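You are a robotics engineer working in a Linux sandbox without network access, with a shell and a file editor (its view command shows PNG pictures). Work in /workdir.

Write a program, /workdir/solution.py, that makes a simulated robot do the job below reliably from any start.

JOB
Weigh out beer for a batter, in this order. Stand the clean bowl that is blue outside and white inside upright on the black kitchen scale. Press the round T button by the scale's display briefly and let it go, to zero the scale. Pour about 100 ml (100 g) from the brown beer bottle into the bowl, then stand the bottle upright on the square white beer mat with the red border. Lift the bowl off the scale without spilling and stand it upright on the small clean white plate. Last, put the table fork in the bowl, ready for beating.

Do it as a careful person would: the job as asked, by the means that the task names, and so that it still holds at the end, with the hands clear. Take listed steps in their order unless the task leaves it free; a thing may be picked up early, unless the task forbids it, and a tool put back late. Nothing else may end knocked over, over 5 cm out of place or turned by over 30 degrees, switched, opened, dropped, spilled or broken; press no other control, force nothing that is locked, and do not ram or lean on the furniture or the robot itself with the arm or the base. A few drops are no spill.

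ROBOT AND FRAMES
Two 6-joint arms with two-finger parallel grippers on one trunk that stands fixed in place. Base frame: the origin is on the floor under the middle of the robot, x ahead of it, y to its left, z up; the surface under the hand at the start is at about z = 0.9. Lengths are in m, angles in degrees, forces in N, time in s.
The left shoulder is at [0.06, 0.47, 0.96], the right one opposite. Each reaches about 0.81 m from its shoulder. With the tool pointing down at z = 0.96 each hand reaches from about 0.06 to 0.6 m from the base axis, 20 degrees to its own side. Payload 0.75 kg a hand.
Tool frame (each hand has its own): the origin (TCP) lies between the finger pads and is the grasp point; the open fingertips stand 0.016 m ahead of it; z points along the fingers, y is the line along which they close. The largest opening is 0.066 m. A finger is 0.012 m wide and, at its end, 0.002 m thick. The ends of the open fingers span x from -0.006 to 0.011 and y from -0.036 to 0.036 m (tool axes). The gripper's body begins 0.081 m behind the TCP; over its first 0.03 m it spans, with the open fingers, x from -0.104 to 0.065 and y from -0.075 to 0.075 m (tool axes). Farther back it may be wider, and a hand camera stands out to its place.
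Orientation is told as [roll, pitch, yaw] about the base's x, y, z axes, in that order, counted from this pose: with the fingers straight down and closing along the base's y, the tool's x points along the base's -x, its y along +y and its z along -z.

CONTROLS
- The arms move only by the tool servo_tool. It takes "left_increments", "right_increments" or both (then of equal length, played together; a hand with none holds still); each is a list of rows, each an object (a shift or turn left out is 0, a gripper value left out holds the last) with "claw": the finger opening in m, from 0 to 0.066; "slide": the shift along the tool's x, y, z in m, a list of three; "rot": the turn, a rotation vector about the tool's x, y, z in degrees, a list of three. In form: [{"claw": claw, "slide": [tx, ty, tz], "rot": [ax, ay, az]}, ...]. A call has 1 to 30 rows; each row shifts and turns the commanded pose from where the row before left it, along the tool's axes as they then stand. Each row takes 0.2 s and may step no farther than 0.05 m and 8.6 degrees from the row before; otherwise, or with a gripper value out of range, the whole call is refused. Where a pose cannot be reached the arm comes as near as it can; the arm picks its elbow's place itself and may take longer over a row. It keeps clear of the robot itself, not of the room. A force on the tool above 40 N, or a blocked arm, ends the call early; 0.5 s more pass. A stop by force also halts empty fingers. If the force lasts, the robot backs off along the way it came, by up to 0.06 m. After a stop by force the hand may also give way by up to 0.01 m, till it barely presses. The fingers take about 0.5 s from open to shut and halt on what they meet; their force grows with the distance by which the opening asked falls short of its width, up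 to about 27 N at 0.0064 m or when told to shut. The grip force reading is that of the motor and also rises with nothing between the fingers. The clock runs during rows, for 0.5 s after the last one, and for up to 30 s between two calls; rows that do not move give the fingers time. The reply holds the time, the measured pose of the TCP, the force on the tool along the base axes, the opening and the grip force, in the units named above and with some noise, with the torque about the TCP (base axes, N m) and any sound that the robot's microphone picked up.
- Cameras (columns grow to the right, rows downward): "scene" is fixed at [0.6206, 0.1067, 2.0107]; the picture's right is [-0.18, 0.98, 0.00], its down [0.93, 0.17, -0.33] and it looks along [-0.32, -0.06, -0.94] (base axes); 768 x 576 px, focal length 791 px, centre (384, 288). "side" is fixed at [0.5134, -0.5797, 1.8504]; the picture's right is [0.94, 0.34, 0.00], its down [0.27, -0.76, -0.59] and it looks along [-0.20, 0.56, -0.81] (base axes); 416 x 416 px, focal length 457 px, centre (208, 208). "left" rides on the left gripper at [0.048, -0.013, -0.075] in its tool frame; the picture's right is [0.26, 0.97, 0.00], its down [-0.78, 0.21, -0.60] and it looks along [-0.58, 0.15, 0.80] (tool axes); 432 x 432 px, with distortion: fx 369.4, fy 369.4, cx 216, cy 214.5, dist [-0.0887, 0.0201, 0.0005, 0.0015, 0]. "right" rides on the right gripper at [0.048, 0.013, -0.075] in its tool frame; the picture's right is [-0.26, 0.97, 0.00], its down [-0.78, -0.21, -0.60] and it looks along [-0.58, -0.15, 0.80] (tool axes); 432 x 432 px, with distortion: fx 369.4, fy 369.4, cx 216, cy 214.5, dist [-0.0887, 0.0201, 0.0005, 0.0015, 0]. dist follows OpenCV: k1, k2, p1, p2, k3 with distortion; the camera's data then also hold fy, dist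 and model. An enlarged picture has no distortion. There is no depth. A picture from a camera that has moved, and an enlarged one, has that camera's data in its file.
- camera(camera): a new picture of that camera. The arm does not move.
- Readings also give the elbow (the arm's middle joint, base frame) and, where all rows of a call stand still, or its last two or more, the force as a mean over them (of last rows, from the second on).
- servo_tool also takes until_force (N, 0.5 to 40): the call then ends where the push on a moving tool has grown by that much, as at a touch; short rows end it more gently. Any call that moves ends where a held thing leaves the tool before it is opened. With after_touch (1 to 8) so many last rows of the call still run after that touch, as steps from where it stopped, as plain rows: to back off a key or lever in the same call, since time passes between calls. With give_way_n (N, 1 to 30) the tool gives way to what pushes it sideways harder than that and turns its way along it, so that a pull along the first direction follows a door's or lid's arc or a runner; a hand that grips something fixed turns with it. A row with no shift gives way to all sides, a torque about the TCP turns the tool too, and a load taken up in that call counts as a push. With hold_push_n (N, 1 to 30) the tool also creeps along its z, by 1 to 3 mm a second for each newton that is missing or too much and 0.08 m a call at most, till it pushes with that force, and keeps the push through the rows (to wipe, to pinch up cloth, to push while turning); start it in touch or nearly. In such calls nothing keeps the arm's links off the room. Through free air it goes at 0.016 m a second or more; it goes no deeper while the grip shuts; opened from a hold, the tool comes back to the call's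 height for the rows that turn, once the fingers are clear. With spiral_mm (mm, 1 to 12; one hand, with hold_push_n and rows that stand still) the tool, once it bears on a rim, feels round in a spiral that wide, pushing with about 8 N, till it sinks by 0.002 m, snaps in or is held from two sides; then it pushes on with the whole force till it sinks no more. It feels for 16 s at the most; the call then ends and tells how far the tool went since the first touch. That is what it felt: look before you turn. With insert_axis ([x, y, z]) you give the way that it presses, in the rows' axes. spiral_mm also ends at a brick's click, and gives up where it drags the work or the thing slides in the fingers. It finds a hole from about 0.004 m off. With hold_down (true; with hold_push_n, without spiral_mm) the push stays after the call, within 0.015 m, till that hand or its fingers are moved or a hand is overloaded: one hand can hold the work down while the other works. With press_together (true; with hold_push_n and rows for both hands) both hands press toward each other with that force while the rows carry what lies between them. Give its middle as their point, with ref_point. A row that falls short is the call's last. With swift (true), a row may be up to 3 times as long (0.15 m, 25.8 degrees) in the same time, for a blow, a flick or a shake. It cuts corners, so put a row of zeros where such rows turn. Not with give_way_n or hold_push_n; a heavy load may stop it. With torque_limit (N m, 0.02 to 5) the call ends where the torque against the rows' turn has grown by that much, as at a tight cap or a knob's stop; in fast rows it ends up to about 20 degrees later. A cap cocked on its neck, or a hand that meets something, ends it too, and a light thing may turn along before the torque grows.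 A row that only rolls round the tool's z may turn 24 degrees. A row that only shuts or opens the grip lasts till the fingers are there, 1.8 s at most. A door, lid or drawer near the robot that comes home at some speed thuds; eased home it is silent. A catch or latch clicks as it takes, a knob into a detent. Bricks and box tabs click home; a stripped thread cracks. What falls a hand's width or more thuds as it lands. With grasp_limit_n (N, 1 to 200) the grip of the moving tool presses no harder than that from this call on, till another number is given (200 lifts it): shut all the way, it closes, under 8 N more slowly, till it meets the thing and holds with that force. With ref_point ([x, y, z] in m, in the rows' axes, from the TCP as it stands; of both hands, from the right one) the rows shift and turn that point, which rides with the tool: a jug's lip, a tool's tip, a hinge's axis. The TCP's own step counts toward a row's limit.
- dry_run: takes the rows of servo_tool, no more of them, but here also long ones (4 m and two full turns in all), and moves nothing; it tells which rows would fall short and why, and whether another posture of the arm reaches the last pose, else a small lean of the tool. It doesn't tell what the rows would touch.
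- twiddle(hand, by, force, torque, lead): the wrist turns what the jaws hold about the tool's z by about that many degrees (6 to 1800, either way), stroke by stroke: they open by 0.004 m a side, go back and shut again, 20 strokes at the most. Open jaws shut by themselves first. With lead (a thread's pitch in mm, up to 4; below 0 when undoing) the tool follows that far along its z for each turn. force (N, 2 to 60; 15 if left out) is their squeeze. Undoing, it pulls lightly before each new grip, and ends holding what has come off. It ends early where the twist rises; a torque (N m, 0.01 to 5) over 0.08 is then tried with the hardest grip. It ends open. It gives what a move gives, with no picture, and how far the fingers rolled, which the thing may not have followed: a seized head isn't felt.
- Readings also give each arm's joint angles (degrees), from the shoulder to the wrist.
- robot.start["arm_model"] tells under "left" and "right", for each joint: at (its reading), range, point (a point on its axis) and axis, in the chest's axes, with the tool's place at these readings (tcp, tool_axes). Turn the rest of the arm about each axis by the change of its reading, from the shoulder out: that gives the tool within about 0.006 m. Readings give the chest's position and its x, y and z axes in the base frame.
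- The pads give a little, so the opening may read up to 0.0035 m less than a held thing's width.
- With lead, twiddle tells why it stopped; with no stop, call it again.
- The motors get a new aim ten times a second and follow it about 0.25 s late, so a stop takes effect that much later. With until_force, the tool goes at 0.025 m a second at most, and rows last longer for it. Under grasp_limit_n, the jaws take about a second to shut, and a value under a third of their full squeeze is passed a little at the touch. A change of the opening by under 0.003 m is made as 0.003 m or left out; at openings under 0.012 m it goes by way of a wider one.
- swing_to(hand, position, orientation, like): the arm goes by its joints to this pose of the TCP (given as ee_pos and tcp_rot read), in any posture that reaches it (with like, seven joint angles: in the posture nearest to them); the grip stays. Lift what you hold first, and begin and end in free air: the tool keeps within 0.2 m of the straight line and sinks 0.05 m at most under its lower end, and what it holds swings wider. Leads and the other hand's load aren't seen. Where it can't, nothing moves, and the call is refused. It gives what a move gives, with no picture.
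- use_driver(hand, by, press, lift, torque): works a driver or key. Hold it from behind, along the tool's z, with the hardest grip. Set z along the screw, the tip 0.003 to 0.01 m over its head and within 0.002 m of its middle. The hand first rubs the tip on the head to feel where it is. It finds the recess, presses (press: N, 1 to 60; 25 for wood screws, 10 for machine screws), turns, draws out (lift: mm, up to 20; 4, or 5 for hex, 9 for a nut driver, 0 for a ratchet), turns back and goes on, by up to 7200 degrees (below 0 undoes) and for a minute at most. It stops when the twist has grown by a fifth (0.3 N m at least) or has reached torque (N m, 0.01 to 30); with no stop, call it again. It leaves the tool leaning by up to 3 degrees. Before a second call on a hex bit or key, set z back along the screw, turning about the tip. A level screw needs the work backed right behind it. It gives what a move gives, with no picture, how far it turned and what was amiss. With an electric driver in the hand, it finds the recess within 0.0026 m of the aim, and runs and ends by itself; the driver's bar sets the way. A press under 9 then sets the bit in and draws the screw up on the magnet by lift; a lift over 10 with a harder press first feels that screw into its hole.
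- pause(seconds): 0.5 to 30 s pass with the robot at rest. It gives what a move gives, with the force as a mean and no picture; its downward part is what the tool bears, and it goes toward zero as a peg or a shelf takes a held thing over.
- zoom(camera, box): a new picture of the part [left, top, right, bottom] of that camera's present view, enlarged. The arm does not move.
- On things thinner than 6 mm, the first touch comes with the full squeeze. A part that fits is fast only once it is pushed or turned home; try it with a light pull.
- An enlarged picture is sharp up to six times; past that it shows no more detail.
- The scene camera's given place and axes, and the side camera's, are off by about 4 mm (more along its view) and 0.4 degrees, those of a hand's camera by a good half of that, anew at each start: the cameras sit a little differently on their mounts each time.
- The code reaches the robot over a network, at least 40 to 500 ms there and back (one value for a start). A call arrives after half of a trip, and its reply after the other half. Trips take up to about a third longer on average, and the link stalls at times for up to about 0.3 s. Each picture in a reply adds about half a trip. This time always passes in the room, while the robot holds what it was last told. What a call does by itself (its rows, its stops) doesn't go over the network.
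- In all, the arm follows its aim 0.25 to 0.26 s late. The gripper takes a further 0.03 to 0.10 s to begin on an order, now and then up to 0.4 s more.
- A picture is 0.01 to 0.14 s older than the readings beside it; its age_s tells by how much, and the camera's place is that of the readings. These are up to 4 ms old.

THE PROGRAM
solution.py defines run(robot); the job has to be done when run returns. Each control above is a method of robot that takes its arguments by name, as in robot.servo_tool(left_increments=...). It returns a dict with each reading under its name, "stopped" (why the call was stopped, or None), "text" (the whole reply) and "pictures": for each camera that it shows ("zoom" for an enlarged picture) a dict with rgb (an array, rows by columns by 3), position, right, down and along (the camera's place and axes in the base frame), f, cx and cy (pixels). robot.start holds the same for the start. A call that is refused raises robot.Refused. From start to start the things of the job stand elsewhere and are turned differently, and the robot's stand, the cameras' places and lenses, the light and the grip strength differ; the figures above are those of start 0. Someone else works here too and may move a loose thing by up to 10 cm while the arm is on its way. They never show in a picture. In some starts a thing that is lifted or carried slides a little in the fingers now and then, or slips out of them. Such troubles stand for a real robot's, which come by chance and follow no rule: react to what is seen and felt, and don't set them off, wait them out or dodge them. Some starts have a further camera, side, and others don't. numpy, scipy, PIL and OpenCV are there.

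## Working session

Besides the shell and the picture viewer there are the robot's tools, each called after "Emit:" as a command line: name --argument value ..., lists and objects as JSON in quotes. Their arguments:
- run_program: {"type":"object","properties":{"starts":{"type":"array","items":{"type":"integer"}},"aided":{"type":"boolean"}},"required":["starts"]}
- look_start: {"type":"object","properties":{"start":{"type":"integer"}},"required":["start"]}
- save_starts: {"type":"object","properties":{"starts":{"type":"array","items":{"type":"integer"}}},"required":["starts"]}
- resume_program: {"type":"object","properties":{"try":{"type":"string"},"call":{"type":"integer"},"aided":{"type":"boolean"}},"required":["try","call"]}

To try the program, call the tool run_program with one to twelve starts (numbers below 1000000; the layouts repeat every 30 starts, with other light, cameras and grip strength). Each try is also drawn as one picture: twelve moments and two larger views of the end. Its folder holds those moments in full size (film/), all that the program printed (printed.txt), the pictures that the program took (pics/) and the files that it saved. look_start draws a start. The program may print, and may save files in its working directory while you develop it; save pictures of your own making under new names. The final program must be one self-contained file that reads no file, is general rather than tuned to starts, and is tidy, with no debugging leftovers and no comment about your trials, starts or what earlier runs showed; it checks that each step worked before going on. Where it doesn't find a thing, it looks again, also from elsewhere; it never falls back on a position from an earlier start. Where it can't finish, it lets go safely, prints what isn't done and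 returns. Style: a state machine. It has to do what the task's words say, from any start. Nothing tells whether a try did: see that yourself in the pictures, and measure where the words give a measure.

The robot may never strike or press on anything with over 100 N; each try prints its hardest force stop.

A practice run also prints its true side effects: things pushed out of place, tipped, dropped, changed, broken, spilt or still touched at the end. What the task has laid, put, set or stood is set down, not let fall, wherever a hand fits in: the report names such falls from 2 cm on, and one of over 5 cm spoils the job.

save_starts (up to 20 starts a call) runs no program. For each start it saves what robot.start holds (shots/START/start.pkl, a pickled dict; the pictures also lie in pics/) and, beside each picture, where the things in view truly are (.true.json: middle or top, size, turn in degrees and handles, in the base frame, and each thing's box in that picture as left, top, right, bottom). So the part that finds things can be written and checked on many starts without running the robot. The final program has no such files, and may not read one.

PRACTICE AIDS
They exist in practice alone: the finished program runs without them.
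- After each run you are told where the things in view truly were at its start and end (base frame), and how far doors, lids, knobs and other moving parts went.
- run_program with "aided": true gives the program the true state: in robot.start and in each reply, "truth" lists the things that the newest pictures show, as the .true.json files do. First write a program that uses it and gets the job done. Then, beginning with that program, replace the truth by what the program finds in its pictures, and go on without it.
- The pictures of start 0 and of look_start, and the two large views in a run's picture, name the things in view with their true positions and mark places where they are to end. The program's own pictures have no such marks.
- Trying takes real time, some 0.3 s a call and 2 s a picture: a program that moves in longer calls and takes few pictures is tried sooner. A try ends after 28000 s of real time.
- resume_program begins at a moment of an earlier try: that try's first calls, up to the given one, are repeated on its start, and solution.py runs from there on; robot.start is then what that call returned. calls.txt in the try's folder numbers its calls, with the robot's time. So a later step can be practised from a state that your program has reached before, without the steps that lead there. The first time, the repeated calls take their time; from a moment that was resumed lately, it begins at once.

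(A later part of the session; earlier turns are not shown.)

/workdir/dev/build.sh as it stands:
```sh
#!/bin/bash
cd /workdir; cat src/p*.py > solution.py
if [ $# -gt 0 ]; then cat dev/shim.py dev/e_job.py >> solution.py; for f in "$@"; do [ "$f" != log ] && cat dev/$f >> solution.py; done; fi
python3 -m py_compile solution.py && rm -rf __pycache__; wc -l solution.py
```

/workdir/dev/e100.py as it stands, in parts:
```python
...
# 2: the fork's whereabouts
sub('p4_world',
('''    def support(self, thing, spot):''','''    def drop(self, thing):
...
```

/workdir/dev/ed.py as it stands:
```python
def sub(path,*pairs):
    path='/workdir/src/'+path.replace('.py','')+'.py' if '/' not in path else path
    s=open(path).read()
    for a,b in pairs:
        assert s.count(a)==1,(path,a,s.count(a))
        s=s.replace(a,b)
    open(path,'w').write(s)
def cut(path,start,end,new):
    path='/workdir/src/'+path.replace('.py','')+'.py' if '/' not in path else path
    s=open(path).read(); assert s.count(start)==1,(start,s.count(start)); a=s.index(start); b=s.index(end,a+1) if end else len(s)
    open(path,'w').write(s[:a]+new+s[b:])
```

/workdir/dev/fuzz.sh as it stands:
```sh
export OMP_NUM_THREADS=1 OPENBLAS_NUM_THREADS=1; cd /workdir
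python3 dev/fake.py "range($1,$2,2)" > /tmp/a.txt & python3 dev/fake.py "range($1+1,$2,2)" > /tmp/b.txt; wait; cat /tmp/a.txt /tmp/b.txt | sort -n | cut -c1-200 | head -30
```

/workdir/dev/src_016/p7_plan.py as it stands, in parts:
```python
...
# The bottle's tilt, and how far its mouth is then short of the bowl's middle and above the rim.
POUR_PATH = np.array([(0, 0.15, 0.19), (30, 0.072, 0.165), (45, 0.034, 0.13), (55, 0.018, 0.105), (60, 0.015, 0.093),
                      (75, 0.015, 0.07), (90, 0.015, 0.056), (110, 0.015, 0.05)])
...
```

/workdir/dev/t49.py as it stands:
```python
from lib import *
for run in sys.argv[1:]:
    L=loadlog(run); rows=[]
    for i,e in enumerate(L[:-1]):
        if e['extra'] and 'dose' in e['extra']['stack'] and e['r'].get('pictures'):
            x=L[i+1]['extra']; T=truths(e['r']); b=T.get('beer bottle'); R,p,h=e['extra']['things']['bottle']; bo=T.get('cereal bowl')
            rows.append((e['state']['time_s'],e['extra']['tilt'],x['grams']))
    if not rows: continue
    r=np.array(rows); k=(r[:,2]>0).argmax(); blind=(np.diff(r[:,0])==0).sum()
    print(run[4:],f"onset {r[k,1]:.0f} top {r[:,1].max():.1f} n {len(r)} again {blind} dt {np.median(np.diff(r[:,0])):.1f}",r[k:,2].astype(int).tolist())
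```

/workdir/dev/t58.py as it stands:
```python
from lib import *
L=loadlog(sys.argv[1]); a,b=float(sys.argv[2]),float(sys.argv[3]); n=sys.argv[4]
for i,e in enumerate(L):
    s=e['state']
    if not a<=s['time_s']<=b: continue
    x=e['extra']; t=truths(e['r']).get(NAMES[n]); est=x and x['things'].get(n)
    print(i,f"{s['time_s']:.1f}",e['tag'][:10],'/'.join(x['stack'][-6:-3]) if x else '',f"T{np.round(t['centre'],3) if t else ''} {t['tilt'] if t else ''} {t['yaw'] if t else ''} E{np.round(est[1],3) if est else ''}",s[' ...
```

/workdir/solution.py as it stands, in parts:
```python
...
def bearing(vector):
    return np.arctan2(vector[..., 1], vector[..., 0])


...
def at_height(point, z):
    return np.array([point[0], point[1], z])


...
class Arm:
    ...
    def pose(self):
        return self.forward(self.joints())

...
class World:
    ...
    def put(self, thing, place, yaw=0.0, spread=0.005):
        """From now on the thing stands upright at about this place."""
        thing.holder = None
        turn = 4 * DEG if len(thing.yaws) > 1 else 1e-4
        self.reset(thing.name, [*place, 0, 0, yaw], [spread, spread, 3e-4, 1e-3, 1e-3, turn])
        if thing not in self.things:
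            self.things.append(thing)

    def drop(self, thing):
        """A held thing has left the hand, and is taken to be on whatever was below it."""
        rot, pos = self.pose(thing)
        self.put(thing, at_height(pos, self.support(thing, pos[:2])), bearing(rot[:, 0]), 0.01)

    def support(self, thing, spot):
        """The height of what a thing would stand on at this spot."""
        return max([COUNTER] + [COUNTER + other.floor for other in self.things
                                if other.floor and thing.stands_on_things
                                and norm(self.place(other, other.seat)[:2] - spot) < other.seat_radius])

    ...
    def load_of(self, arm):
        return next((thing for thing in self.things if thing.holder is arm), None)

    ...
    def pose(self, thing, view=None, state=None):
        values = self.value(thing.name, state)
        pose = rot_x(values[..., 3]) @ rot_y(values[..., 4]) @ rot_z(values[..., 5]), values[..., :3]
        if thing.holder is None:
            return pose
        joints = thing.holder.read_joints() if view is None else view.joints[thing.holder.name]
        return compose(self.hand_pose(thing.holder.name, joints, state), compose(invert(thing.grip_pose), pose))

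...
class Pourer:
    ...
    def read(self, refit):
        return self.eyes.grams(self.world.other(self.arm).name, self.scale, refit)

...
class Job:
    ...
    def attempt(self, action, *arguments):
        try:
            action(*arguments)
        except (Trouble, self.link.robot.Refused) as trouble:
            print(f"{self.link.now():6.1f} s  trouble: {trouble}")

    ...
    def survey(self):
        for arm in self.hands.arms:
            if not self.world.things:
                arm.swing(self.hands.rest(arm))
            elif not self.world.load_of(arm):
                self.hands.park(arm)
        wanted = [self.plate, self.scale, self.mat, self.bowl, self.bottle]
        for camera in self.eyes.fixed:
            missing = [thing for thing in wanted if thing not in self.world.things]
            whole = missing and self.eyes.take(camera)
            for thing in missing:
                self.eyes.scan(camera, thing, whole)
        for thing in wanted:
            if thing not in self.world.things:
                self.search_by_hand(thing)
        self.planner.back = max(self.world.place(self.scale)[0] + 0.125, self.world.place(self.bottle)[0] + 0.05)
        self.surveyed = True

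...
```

```bash
cd /workdir/dev; export OMP_NUM_THREADS=1 OPENBLAS_NUM_THREADS=1; sleep 5; python3 t58.py 016_start58 281 335 fork; cat ../runs/016_start56/printed.txt | tail -8
```

```text
203 281.9 servo_tool carry_bowl/park/travel T[ 0.26  -0.201  0.907] 0 -89.0 E 0.0659 0.0659  
204 281.9 zoom scene confirm/<genexpr>/spots T[ 0.26  -0.201  0.907] 0 -89.0 E 0.0659 0.0659  
205 281.9 zoom scene confirm/<genexpr>/spots T[ 0.26  -0.201  0.907] 0 -89.0 E 0.0659 0.0659  
206 289.6 servo_tool fork_to_bowl/park/travel T[ 0.26  -0.201  0.907] 0 -89.0 E 0.0659 0.0659  
207 291.9 servo_tool fork_to_bowl/park/travel T[ 0.26  -0.201  0.907] 0 -89.0 E 0.0659 0.0659  
208 291.9 zoom scene fork_to_bowl/find_fork/<genexpr> T[ 0.26  -0.201  0.907] 0 -89.0 E 0.0659 0.0659  
209 291.9 zoom scene <genexpr>/scan_for_fork/spots_fork T[ 0.26  -0.201  0.907] 0 -89.0 E 0.0659 0.0659  
210 299.7 servo_tool run/fork_to_bowl/travel T[ 0.26  -0.201  0.907] 0 -89.0 E[ 0.261 -0.201  0.9  ] 0.0659 0.0659  
211 300.7 servo_tool run/fork_to_bowl/travel T[ 0.26  -0.201  0.907] 0 -89.0 E[ 0.261 -0.201  0.9  ] 0.0659 0.0659  
212 300.7 camera rig take/<lambda>/spots_fork T[ 0.26  -0.201  0.907] 0 -89.0 E[ 0.261 -0.201  0.9  ] 0.0659 0.0659  
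213 302.6 servo_tool take/go/move T[ 0.26  -0.204  0.907] 0 -89.0 E[ 0.261 -0.201  0.9  ] 0.0659 0.0659  
214 303.7 servo_tool fork_to_bowl/take/settle T[ 0.275 -0.253  0.907] 0 -89.0 E[ 0.261 -0.201  0.9  ] 0.0659 0.0659  
215 303.7 camera rig take/<lambda>/spots_fork T[ 0.275 -0.253  0.907] 0 -89.0 E[ 0.261 -0.201  0.9  ] 0.0659 0.0659  
216 305.2 servo_tool attempt/recover/let_go T[ 0.275 -0.253  0.907] 0 -89.0 E[ 0.261 -0.201  0.9  ] 0.0659 0.0659  
217 306.2 servo_tool attempt/recover/let_go T[ 0.275 -0.253  0.907] 0 -89.0 E[ 0.261 -0.201  0.9  ] 0.0659 0.0659  
218 308.1 servo_tool back_off/shift/move T[ 0.275 -0.253  0.907] 0 -89.0 E[ 0.261 -0.201  0.9  ] 0.0659 0.0659  
219 308.1 zoom scene confirm/<genexpr>/spots T[ 0.275 -0.253  0.907] 0 -89.0 E[ 0.261 -0.201  0.9  ] 0.0659 0.0659  
220 308.1 zoom scene confirm/<genexpr>/spots T[ 0.275 -0.253  0.907] 0 -89.0 E[ 0.261 -0.201  0.9  ] 0.0659 0.0659  
221 308.1 zoom scene confirm/<genexpr>/spots T[ 0.275 -0.253  0.907] 0 -89.0 E[ 0.261 -0.201  0.9  ] 0.0659 0.0659  
222 308.1 zoom scene confirm/<genexpr>/spots T[ 0.275 -0.253  0.907] 0 -89.0 E[ 0.261 -0.201  0.9  ] 0.0659 0.0659  
223 308.1 zoom scene confirm/<genexpr>/spots T[ 0.275 -0.253  0.907] 0 -89.0 E[ 0.261 -0.201  0.9  ] 0.0659 0.0659  
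224 316.9 servo_tool recover/park/travel T[ 0.275 -0.253  0.907] 0 -89.0 E[ 0.261 -0.201  0.9  ] 0.0659 0.0659  
225 318.2 servo_tool recover/park/travel T[ 0.275 -0.253  0.907] 0 -89.0 E[ 0.261 -0.201  0.9  ] 0.0659 0.0659  
226 318.2 zoom scene confirm/<genexpr>/spots T[ 0.275 -0.253  0.907] 0 -89.0 E[ 0.261 -0.201  0.9  ] 0.0659 0.0659  
227 318.2 zoom scene confirm/<genexpr>/spots T[ 0.275 -0.253  0.907] 0 -89.0 E[ 0.261 -0.201  0.9  ] 0.0659 0.0659  
228 318.2 zoom scene confirm/<genexpr>/spots T[ 0.275 -0.253  0.907] 0 -89.0 E[ 0.261 -0.201  0.9  ] 0.0659 0.0659  
229 318.2 zoom scene confirm/<genexpr>/spots T[ 0.275 -0.253  0.907] 0 -89.0 E[ 0.261 -0.201  0.9  ] 0.0659 0.0659  
230 318.2 zoom scene confirm/<genexpr>/spots T[ 0.275 -0.253  0.907] 0 -89.0 E[ 0.261 -0.201  0.9  ] 0.0659 0.0659  
231 318.2 zoom scene fork_to_bowl/find_fork/<genexpr> T[ 0.275 -0.253  0.907] 0 -89.0 E[ 0.261 -0.201  0.9  ] 0.0659 0.0659  
232 318.2 zoom scene <genexpr>/scan_for_fork/spots_fork T[ 0.275 -0.253  0.907] 0 -89.0 E[ 0.261 -0.201  0.9  ] 0.0659 0.0659  
233 327.1 servo_tool run/fork_to_bowl/travel T[ 0.275 -0.253  0.907] 0 -89.0 E[ 0.276 -0.251  0.9  ] 0.0659 0.0659  
234 327.1 camera rig take/<lambda>/spots_fork T[ 0.275 -0.253  0.907] 0 -89.0 E[ 0.276 -0.251  0.9  ] 0.0659 0.0659  
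235 329.1 servo_tool take/go/move T[ 0.275 -0.253  0.907] 0 -89.0 E[ 0.277 -0.252  0.9  ] 0.0659 0.0659  
236 330.1 servo_tool fork_to_bowl/take/settle T[ 0.275 -0.253  0.907] 0 -89.0 E[ 0.277 -0.252  0.9  ] 0.0659 0.0659  
237 330.1 camera rig take/<lambda>/spots_fork T[ 0.275 -0.253  0.907] 0 -89.0 E[ 0.277 -0.252  0.9  ] 0.0659 0.0659  
238 332.2 servo_tool take/go/move T[ 0.275 -0.253  0.907] 0 -89.0 E[ 0.277 -0.252  0.9  ] 0.0659 0.0659  
239 333.3 servo_tool fork_to_bowl/take/settle T[ 0.275 -0.253  0.907] 0 -89.0 E[ 0.277 -0.252  0.9  ] 0.0659 0.0659  
240 334.9 servo_tool take/go/move T[ 0.275 -0.253  0.907] 0 -89.0 E[ 0.277 -0.252  0.9  ] 0.0659 0.0267  
```

View /workdir/runs/016_start56/film.png

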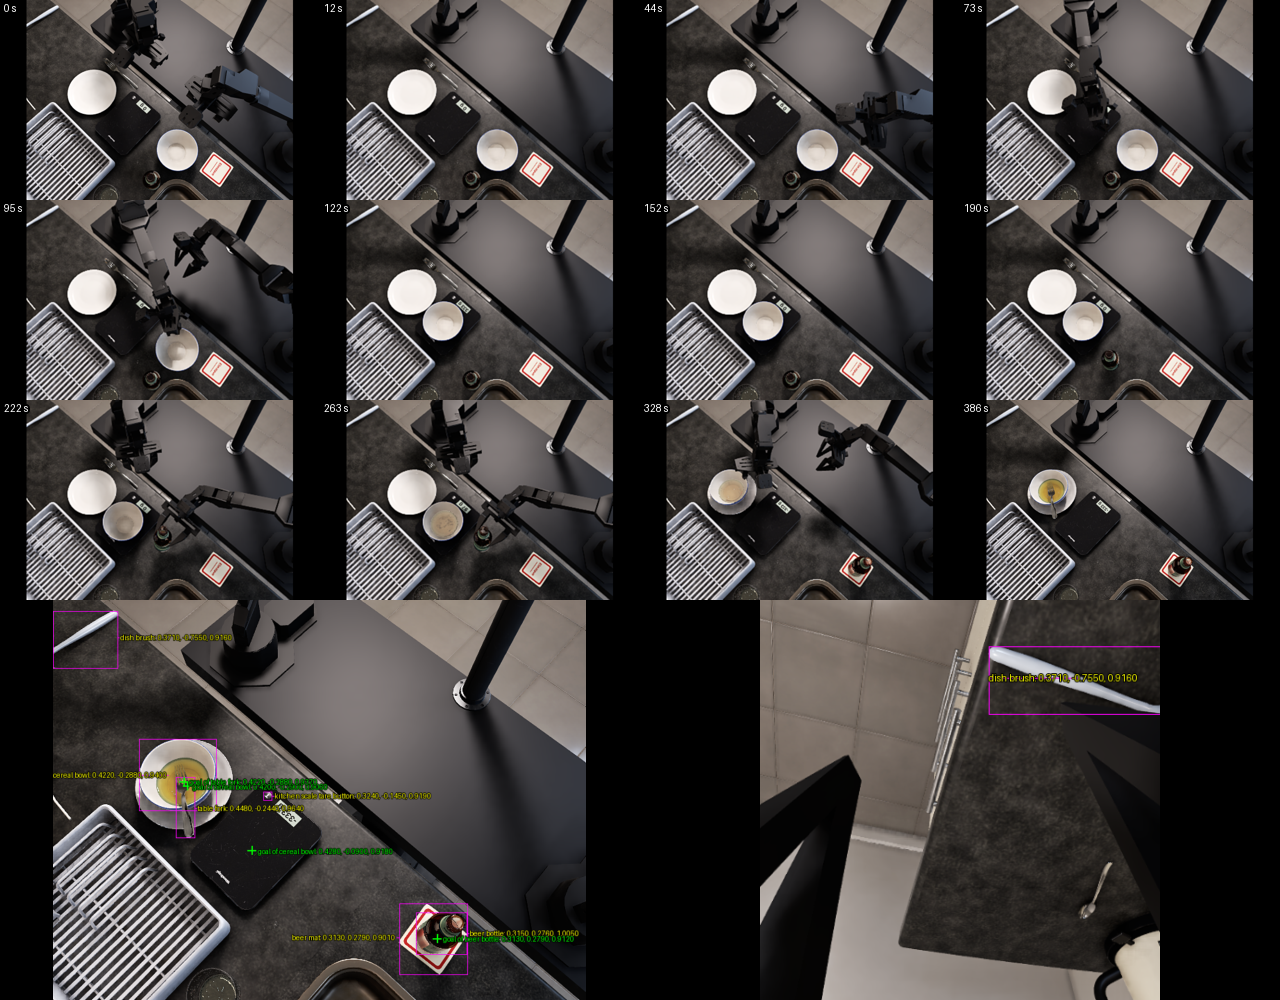

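```bash
cd /workdir/dev; export OMP_NUM_THREADS=1 OPENBLAS_NUM_THREADS=1; python3 t58.py 016_start52 143 156 bottle | cut -c1-170 | head -24; python3 t58.py 016_start45 330 340 fork | cut -c1-170 | head -14;  python3 t49.py 016_start27 016_start56 016_start57 2>&1 | tail -12 | cut -c1-250
```

```text
79 143.9 servo_tool take/lift/settle T[0.518 0.154 1.004] 1 -106.0 E[0.519 0.148 0.952] 0.0472 0.066  
80 143.9 zoom scene lift/has_slid/measure_held T[0.518 0.154 1.004] 1 -106.0 E[0.52  0.148 0.913] 0.0472 0.066  
81 143.9 camera lef lift/has_slid/measure_held T[0.518 0.154 1.004] 1 -106.0 E[0.519 0.147 0.913] 0.0472 0.066  
82 146.6 servo_tool lift/set_down/move T[0.519 0.154 1.004] 1 -106.0 E[0.52  0.148 0.902] 0.0472 0.066  
83 147.5 servo_tool take/lift/set_down T[0.519 0.154 1.004] 1 -106.0 E[0.52  0.148 0.902] 0.0472 0.066  
84 148.7 servo_tool lift/set_down/let_go T[0.519 0.156 1.004] 0 -106.0 E[0.52  0.148 0.902] 0.066 0.066  
85 150.5 servo_tool back_off/shift/move T[0.519 0.156 1.004] 0 -106.0 E[0.52  0.148 0.9  ] 0.066 0.066  
86 151.4 servo_tool attempt/recover/let_go T[0.519 0.156 1.004] 0 -106.0 E[0.52  0.148 0.9  ] 0.066 0.066  
87 153.2 servo_tool back_off/shift/move T[0.519 0.156 1.004] 0 -106.0 E[0.52  0.148 0.9  ] 0.066 0.066  
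88 154.2 servo_tool attempt/recover/let_go T[0.519 0.156 1.004] 0 -106.0 E[0.52  0.148 0.9  ] 0.066 0.066  
89 154.2 zoom scene confirm/<genexpr>/spots T[0.519 0.156 1.004] 0 -106.0 E[0.52  0.148 0.9  ] 0.066 0.066  
90 154.2 zoom scene confirm/<genexpr>/spots T[0.519 0.156 1.004] 0 -106.0 E[0.52  0.148 0.9  ] 0.066 0.066  
91 154.2 zoom scene confirm/<genexpr>/spots T[0.519 0.156 1.004] 0 -106.0 E[0.521 0.152 0.9  ] 0.066 0.066  
92 154.2 zoom scene confirm/<genexpr>/spots T[0.519 0.156 1.004] 0 -106.0 E[0.521 0.152 0.9  ] 0.066 0.066  
93 154.2 zoom scene confirm/<genexpr>/spots T[0.519 0.156 1.004] 0 -106.0 E[0.521 0.152 0.9  ] 0.066 0.066  
262 331.0 servo_tool take/go/move T[ 0.252 -0.258  0.907] 0 85.0 E[ 0.256 -0.254  0.9  ] 0.0659 0.027  
263 331.9 servo_tool run/fork_to_bowl/take T[ 0.253 -0.258  0.907] 1 84.0 E[ 0.256 -0.254  0.9  ] 0.0659 0.0074  
264 333.7 servo_tool lift/shift/move T[ 0.252 -0.258  0.949] 0 84.0 E[ 0.257 -0.254  0.9  ] 0.0659 0.0074  
265 333.7 zoom scene confirm/<genexpr>/spots T[ 0.252 -0.258  0.949] 0 84.0 E[ 0.256 -0.254  0.942] 0.0659 0.0074  
266 337.1 servo_tool run/fork_to_bowl/travel T[ 0.278 -0.249  0.907] 0 86.0 E[ 0.256 -0.254  0.942] 0.0659 0.0 stopped in row 10 (right hand) 
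267 338.0 servo_tool attempt/recover/let_go T[ 0.278 -0.249  0.907] 0 86.0 E[ 0.305 -0.26   1.079] 0.0659 0.0  
268 339.4 servo_tool attempt/recover/let_go T[ 0.278 -0.249  0.907] 0 86.0 E[ 0.305 -0.26   0.9  ] 0.0659 0.0659  
269 339.4 zoom scene confirm/<genexpr>/spots T[ 0.278 -0.249  0.907] 0 86.0 E[ 0.305 -0.26   0.9  ] 0.0659 0.0659  
270 339.4 zoom scene confirm/<genexpr>/spots T[ 0.278 -0.249  0.907] 0 86.0 E[ 0.305 -0.26   0.9  ] 0.0659 0.0659  
271 339.4 zoom scene confirm/<genexpr>/spots T[ 0.278 -0.249  0.907] 0 86.0 E[ 0.305 -0.26   0.9  ] 0.0659 0.0659  
272 339.4 zoom scene confirm/<genexpr>/spots T[ 0.278 -0.249  0.907] 0 86.0 E[ 0.305 -0.26   0.9  ] 0.0659 0.0659  
273 339.4 zoom scene confirm/<genexpr>/spots T[ 0.278 -0.249  0.907] 0 86.0 E[ 0.305 -0.26   0.9  ] 0.0659 0.0659  
start27 onset 87 top 91.3 n 32 again 4 dt 0.9 [4, 15, 29, 44, 59, 74, 83, 89, 94, 97]
start56 onset 87 top 92.0 n 33 again 4 dt 1.0 [3, 13, 26, 40, 56, 70, 79, 85, 90, 95, 97]
start57 onset 87 top 91.5 n 33 again 4 dt 1.4 [10, 22, 38, 54, 70, 80, 88, 93, 96, 101, 102]
```

```bash
cd /workdir/dev; export OMP_NUM_THREADS=1 OPENBLAS_NUM_THREADS=1; cat > e103.py <<'EOF'
from ed import *
sub('p7_plan',("POUR_PATH = np.array([(0, 0.15, 0.19),","POUR_PATH = np.array([(0, 0.15, 0.17),"))
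EOF
PYTHONPATH=. python3 e103.py; time bash fuzz.sh 0 80
```

```text
real	5m34.992s
user	9m51.043s
sys	0m55.901s
```

```bash
cd /workdir; bash dev/build.sh; (python3 -m pyflakes solution.py || python3 -m flake8 --max-line-length 121 solution.py) 2>&1 | head; grep -n -i "start [0-9]\|trial\|truth\|debug\|open(\|pickle\|TODO\|earlier\|run [0-9]" solution.py; grep -n "#" solution.py | grep -v "^[0-9]*:[ .+#|]*$" | cut -c1-150; awk 'length>120{print FNR": "length}' solution.py | paste -sd' '; sed -n '/^class Hands/,/^# -.*pouring/p' solution.py | sed -n '55,170p'
```

```text
2133 solution.py
python3.13: No module named pyflakes
python3.13: No module named flake8
10:# ---------------------------------------------------------------- geometry
108:# ---------------------------------------------------------------- arm kinematics
190:# ---------------------------------------------------------------- arm control
194:# How far the joints give: for each metre of lever, for each kilogram at that lever, and before they overcome friction.
381:# ---------------------------------------------------------------- the things and how they look
411:    # For things that are carried: the fingers' openings that tell of a slide, each with the height they are then at.
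585:    # Along the fork: place, half width and height, in millimetres.
631:# ---------------------------------------------------------------- seeing
943:# ---------------------------------------------------------------- the scale's display
960:GLYPHS = [cv2.GaussianBlur(cv2.resize(np.float32([[" .+#".index(mark) for mark in line.split("|")[index]]
988:# ---------------------------------------------------------------- the fork, which mirrors its surroundings
1049:# ---------------------------------------------------------------- looking for things
1193:# ---------------------------------------------------------------- planning
1199:# The bottle's tilt, and how far its mouth is then short of the bowl's middle and above the rim.
1526:# ---------------------------------------------------------------- handling
1693:# ---------------------------------------------------------------- pouring
1775:# ---------------------------------------------------------------- the job
1846:    # ---- finding the things
1895:    # ---- the steps
2084:    # ---- when a step fails
946: 121 947: 121 948: 121 949: 121 950: 121 951: 121 952: 121 953: 121 954: 121 955: 121 956: 121 957: 121 958: 121 959: 124
            self.park(helper)

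    def take(self, arm, thing, grasp, look):
        """Close in on a thing, looking at it from each standoff; grip and lift it. grasp() gives the tool's pose."""
        def go(offset, **options):
            rot, pos = grasp()
            if norm(pos + rot @ offset - arm.goal()[1]) > 0.001:
                self.check(arm, arm.move(rot, pos + rot @ offset, **options))

        for standoff in thing.standoffs:
            go(standoff, pace=0.025)
            arm.settle(0.003)
            rot, pos = grasp()
            if not look() or norm(grasp()[1] - pos) > 0.015 or norm(rot_log(grasp()[0] @ rot.T)) > 10 * DEG:
                raise Trouble(f"the {thing.name} is not where it was")
        go(-thing.run_in * UP, pace=0.025)
        arm.settle(0.0015)
        go(np.zeros(3), pace=0.012, claw=thing.opening)
        on_counter = (grasp()[1] + grasp()[0] @ FINGERTIP)[2] < COUNTER + 0.01
        arm.settle(0.002, 2, upward=0 if on_counter else 1)
        self.check(arm, arm.grip(0))
        thing.grasps += 1
        if not thing.is_held(arm.width()) or thing.felt_height(arm.width()) > thing.grip_height + 0.025:
            raise Trouble(f"the fingers missed the {thing.name}")
        rot, pos = grasp()
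        across = unit(at_height(rot[:, 1], 0))
        self.world.attach(thing, arm, across * (across @ (arm.pose()[1] - pos)))
        self.lift(thing)

    def lift(self, thing):
        """Lift a gripped thing, drawn nearer first if it is too heavy so far out. Put it back if it comes badly."""
        arm = thing.holder
        step, rise = self.planner.draw_in(arm, thing), lift_from(thing.last_stand)
        if step.any():
            thing.last_stand = thing.last_stand + step
            self.check(arm, arm.shift(step + 0.003 * UP, pace=0.012, burden=thing.mass))
        self.check(arm, arm.shift(rise, pace=0.012, burden=thing.mass))
        if arm.goal()[1][2] - arm.pose()[1][2] > 0.65 * rise[2]:
            self.planner.most_heft -= 0.06
            self.set_down(thing, thing.last_stand)
            raise Trouble(f"the {thing.name} is too heavy at that reach")
        arm.settle(0.004, 2)
        self.check(arm)
        if thing.has_edges and self.has_slid(thing):
            self.set_down(thing, thing.last_stand)
            raise Trouble(f"the {thing.name} has slid in the fingers")

    def held_height(self, thing):
        """How far above its foot a thing is held, by what is seen and what is felt."""
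        return max(self.world.grip_height(thing), thing.felt_height(thing.holder.width()))

    def has_slid(self, thing):
        """Whether a held thing should be gripped anew; after two new grips, only if it is about to fall."""
        self.eyes.measure_held(thing)
        sunk = self.held_height(thing) - thing.grip_height
        slid = thing.has_tipped() or sunk > (0.012 if thing.regrips < 2 else 0.02)
        thing.regrips += slid
        return slid

    def stand(self, thing, base=None):
        """Carry a held thing to its base, or back to where it stood, and set it down."""
        arm, world = thing.holder, self.world

        def seat():
            return world.place(base, base.seat) if base else thing.last_stand

        for _ in range(4):
            spot = seat()
            q, cost = self.planner.stand_options(arm, thing, world.in_hand(thing), spot)
            self.travel(arm, q[ranked(cost + distance_cost(q[:, 2], arm.wanted())), 2])
            if thing.has_tipped():
                return self.set_down(thing, spot)
            arm.settle(0.004, 2)
            if base and self.eyes.confirm(base) is False:
                raise Trouble(f"the {base.name} is not where it was")
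            if norm(seat() - spot) < 0.012:
                self.eyes.measure_held(thing)
                return self.set_down(thing, seat())
        raise Trouble(f"the {base.name} does not stay in its place")

    def set_down(self, thing, seat):
        """Lower a held thing onto a seat just below it, let go and back off. A tipped one is eased upright."""
        arm, world = thing.holder, self.world
        rot = arm.goal()[0]
        pos = seat - rot @ world.in_hand(thing)[1]

        def down():
            return at_height(pos, seat[2] + self.held_height(thing))

        if not thing.has_tipped() and arm.goal()[1][2] > down()[2] + 0.018:
            self.check(arm, arm.move(rot, down() + 0.018 * UP, pace=0.015))
            arm.settle(0.003, 2, upward=0.2)
            self.check(arm)
        while thing.has_tipped() and arm.goal()[1][2] > down()[2] + 0.01:
            self.check(arm, arm.shift(-0.008 * UP))
        self.check(arm, arm.move(rot, down() - 0.004 * UP, least=9, burden=0))
        landed = world.place(thing)
        arm.relax()
        self.let_go(arm, thing.opening)
        world.put(thing, at_height(landed, seat[2]))
        self.back_off(arm)

    def let_go(self, arm, opening):
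        arm.grip(opening, rows=2)
        if arm.width() < opening - 0.006:
            arm.grip(opening, rows=4)

    def back_off(self, arm):
        self.check(arm, arm.shift(-BACK_OFF * arm.goal()[0][:, 2], pace=0.018))


# ---------------------------------------------------------------- pouring
```

```bash
cd /workdir/dev; export OMP_NUM_THREADS=1 OPENBLAS_NUM_THREADS=1; cat > e104.py <<'EOF'
from ed import *
sub('p9_job',
("""        for arm in self.hands.arms:
            load = self.world.load_of(arm)
            if load:
                self.attempt(self.hands.stand, load)
        for arm in self.hands.arms:
            if not self.world.load_of(arm):
                self.attempt(self.hands.park, arm)
""","""        \"\"\"Put back what is still held, or else set it down where it is, and get the hands clear.\"\"\"
        world, hands = self.world, self.hands
        for arm in hands.arms:
            if load := world.load_of(arm):
                self.attempt(hands.stand, load)
            if load := world.load_of(arm):
                self.attempt(hands.set_down, load, world.spot_under(load))
        for arm in hands.arms:
            if not world.load_of(arm):
                self.attempt(hands.park, arm)
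"""))
sub('p4_world',
("""        rot, pos = self.pose(thing)
        self.put(thing, at_height(pos, self.support(thing, pos[:2])), bearing(rot[:, 0]), 0.01)
""","""        self.put(thing, self.spot_under(thing), bearing(self.pose(thing)[0][:, 0]), 0.01)

    def spot_under(self, thing):
        place = self.place(thing)
        return at_height(place, self.support(thing, place[:2]))
"""))
EOF
PYTHONPATH=. python3 e104.py; cd /workdir; bash dev/build.sh; python3 - <<'EOF'
import ast,re,collections
src=open('solution.py').read(); tree=ast.parse(src)
words=collections.Counter(re.findall(r'[A-Za-z_]\w*',src))
for n in ast.walk(tree):
    if isinstance(n,(ast.FunctionDef,ast.ClassDef)) and words[n.name]<2: print('unused def',n.name)
    if isinstance(n,ast.Name) and isinstance(n.ctx,ast.Store) and words[n.id]<2: print('unused name',n.id,n.lineno)
    if isinstance(n,ast.Attribute) and isinstance(n.ctx,ast.Store) and words[n.attr]<2: print('unused attr',n.attr)
    if isinstance(n,ast.FunctionDef):
        st={x.id for x in ast.walk(n) if isinstance(x,ast.Name) and isinstance(x.ctx,ast.Store)}; ld={x.id for x in ast.walk(n) if isinstance(x,ast.Name) and isinstance(x.ctx,ast.Load)}
        if st-ld-{'_'}: print('unused local',n.name,st-ld)
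        a={x.arg for x in n.args.args}-ld-{'self'}
        if a: print('unused arg',n.name,a)
EOF
cd dev; (timeout 400 python3 faults.py '[16,4,8,7]' > /tmp/a.txt &  timeout 400 python3 faults.py '[2,10,15,20]' > /tmp/b.txt; wait; sort -n /tmp/a.txt /tmp/b.txt | cut -c1-170)
```

```text
2139 solution.py
unused arg edges {'eye'}
unused arg tints {'blue', 'green'}
unused arg candidates {'eye'}
unused arg edges {'eye'}
unused arg edges {'eye'}
unused arg edges {'eye'}
unused arg tints {'blue'}
unused arg tints {'blue'}
2 0.08 24 346s Not done: about 100 g of beer poured; bottle on the mat; bowl on the plate; fork in the bowl; last l | open [0.066, 0.066]
4 0.08 30 569s Not done: about 100 g of beer poured; bottle on the mat; bowl on the plate; fork in the bowl; last l | open [0.066, 0.066]
7 0.08 38 539s Not done: bottle on the mat; fork in the bowl; last look. The scale showed 97 g of beer. | open [0.066, 0.066]
8 0.08 30 637s Not done: about 100 g of beer poured; bottle on the mat; bowl on the plate; fork in the bowl; last l | open [0.066, 0.066]
10 0.08 25 489s Not done: about 100 g of beer poured; bottle on the mat; bowl on the plate; fork in the bowl; last l | open [0.066, 0.066]
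15 0.08 25 521s Not done: about 100 g of beer poured; bottle on the mat; bowl on the plate; fork in the bowl; last l | open [0.066, 0.066]
16 0.03 17 384s Done. The scale showed 96 g of beer. | open [0.066, 0.066]
20 0.08 31 453s Not done: about 100 g of beer poured; bottle on the mat; bowl on the plate; fork in the bowl; last l | open [0.066, 0.066]
```

```bash
cd /workdir; bash dev/build.sh; rm -rf dev/src_017; cp -r src dev/src_017; cp solution.py dev/final_017.py; md5sum solution.py; tail -4 solution.py
```

```text
2139 solution.py
cc54262b822a0da318e3ffb52438b0bb  solution.py


def run(robot):
    Job(robot).run()
```

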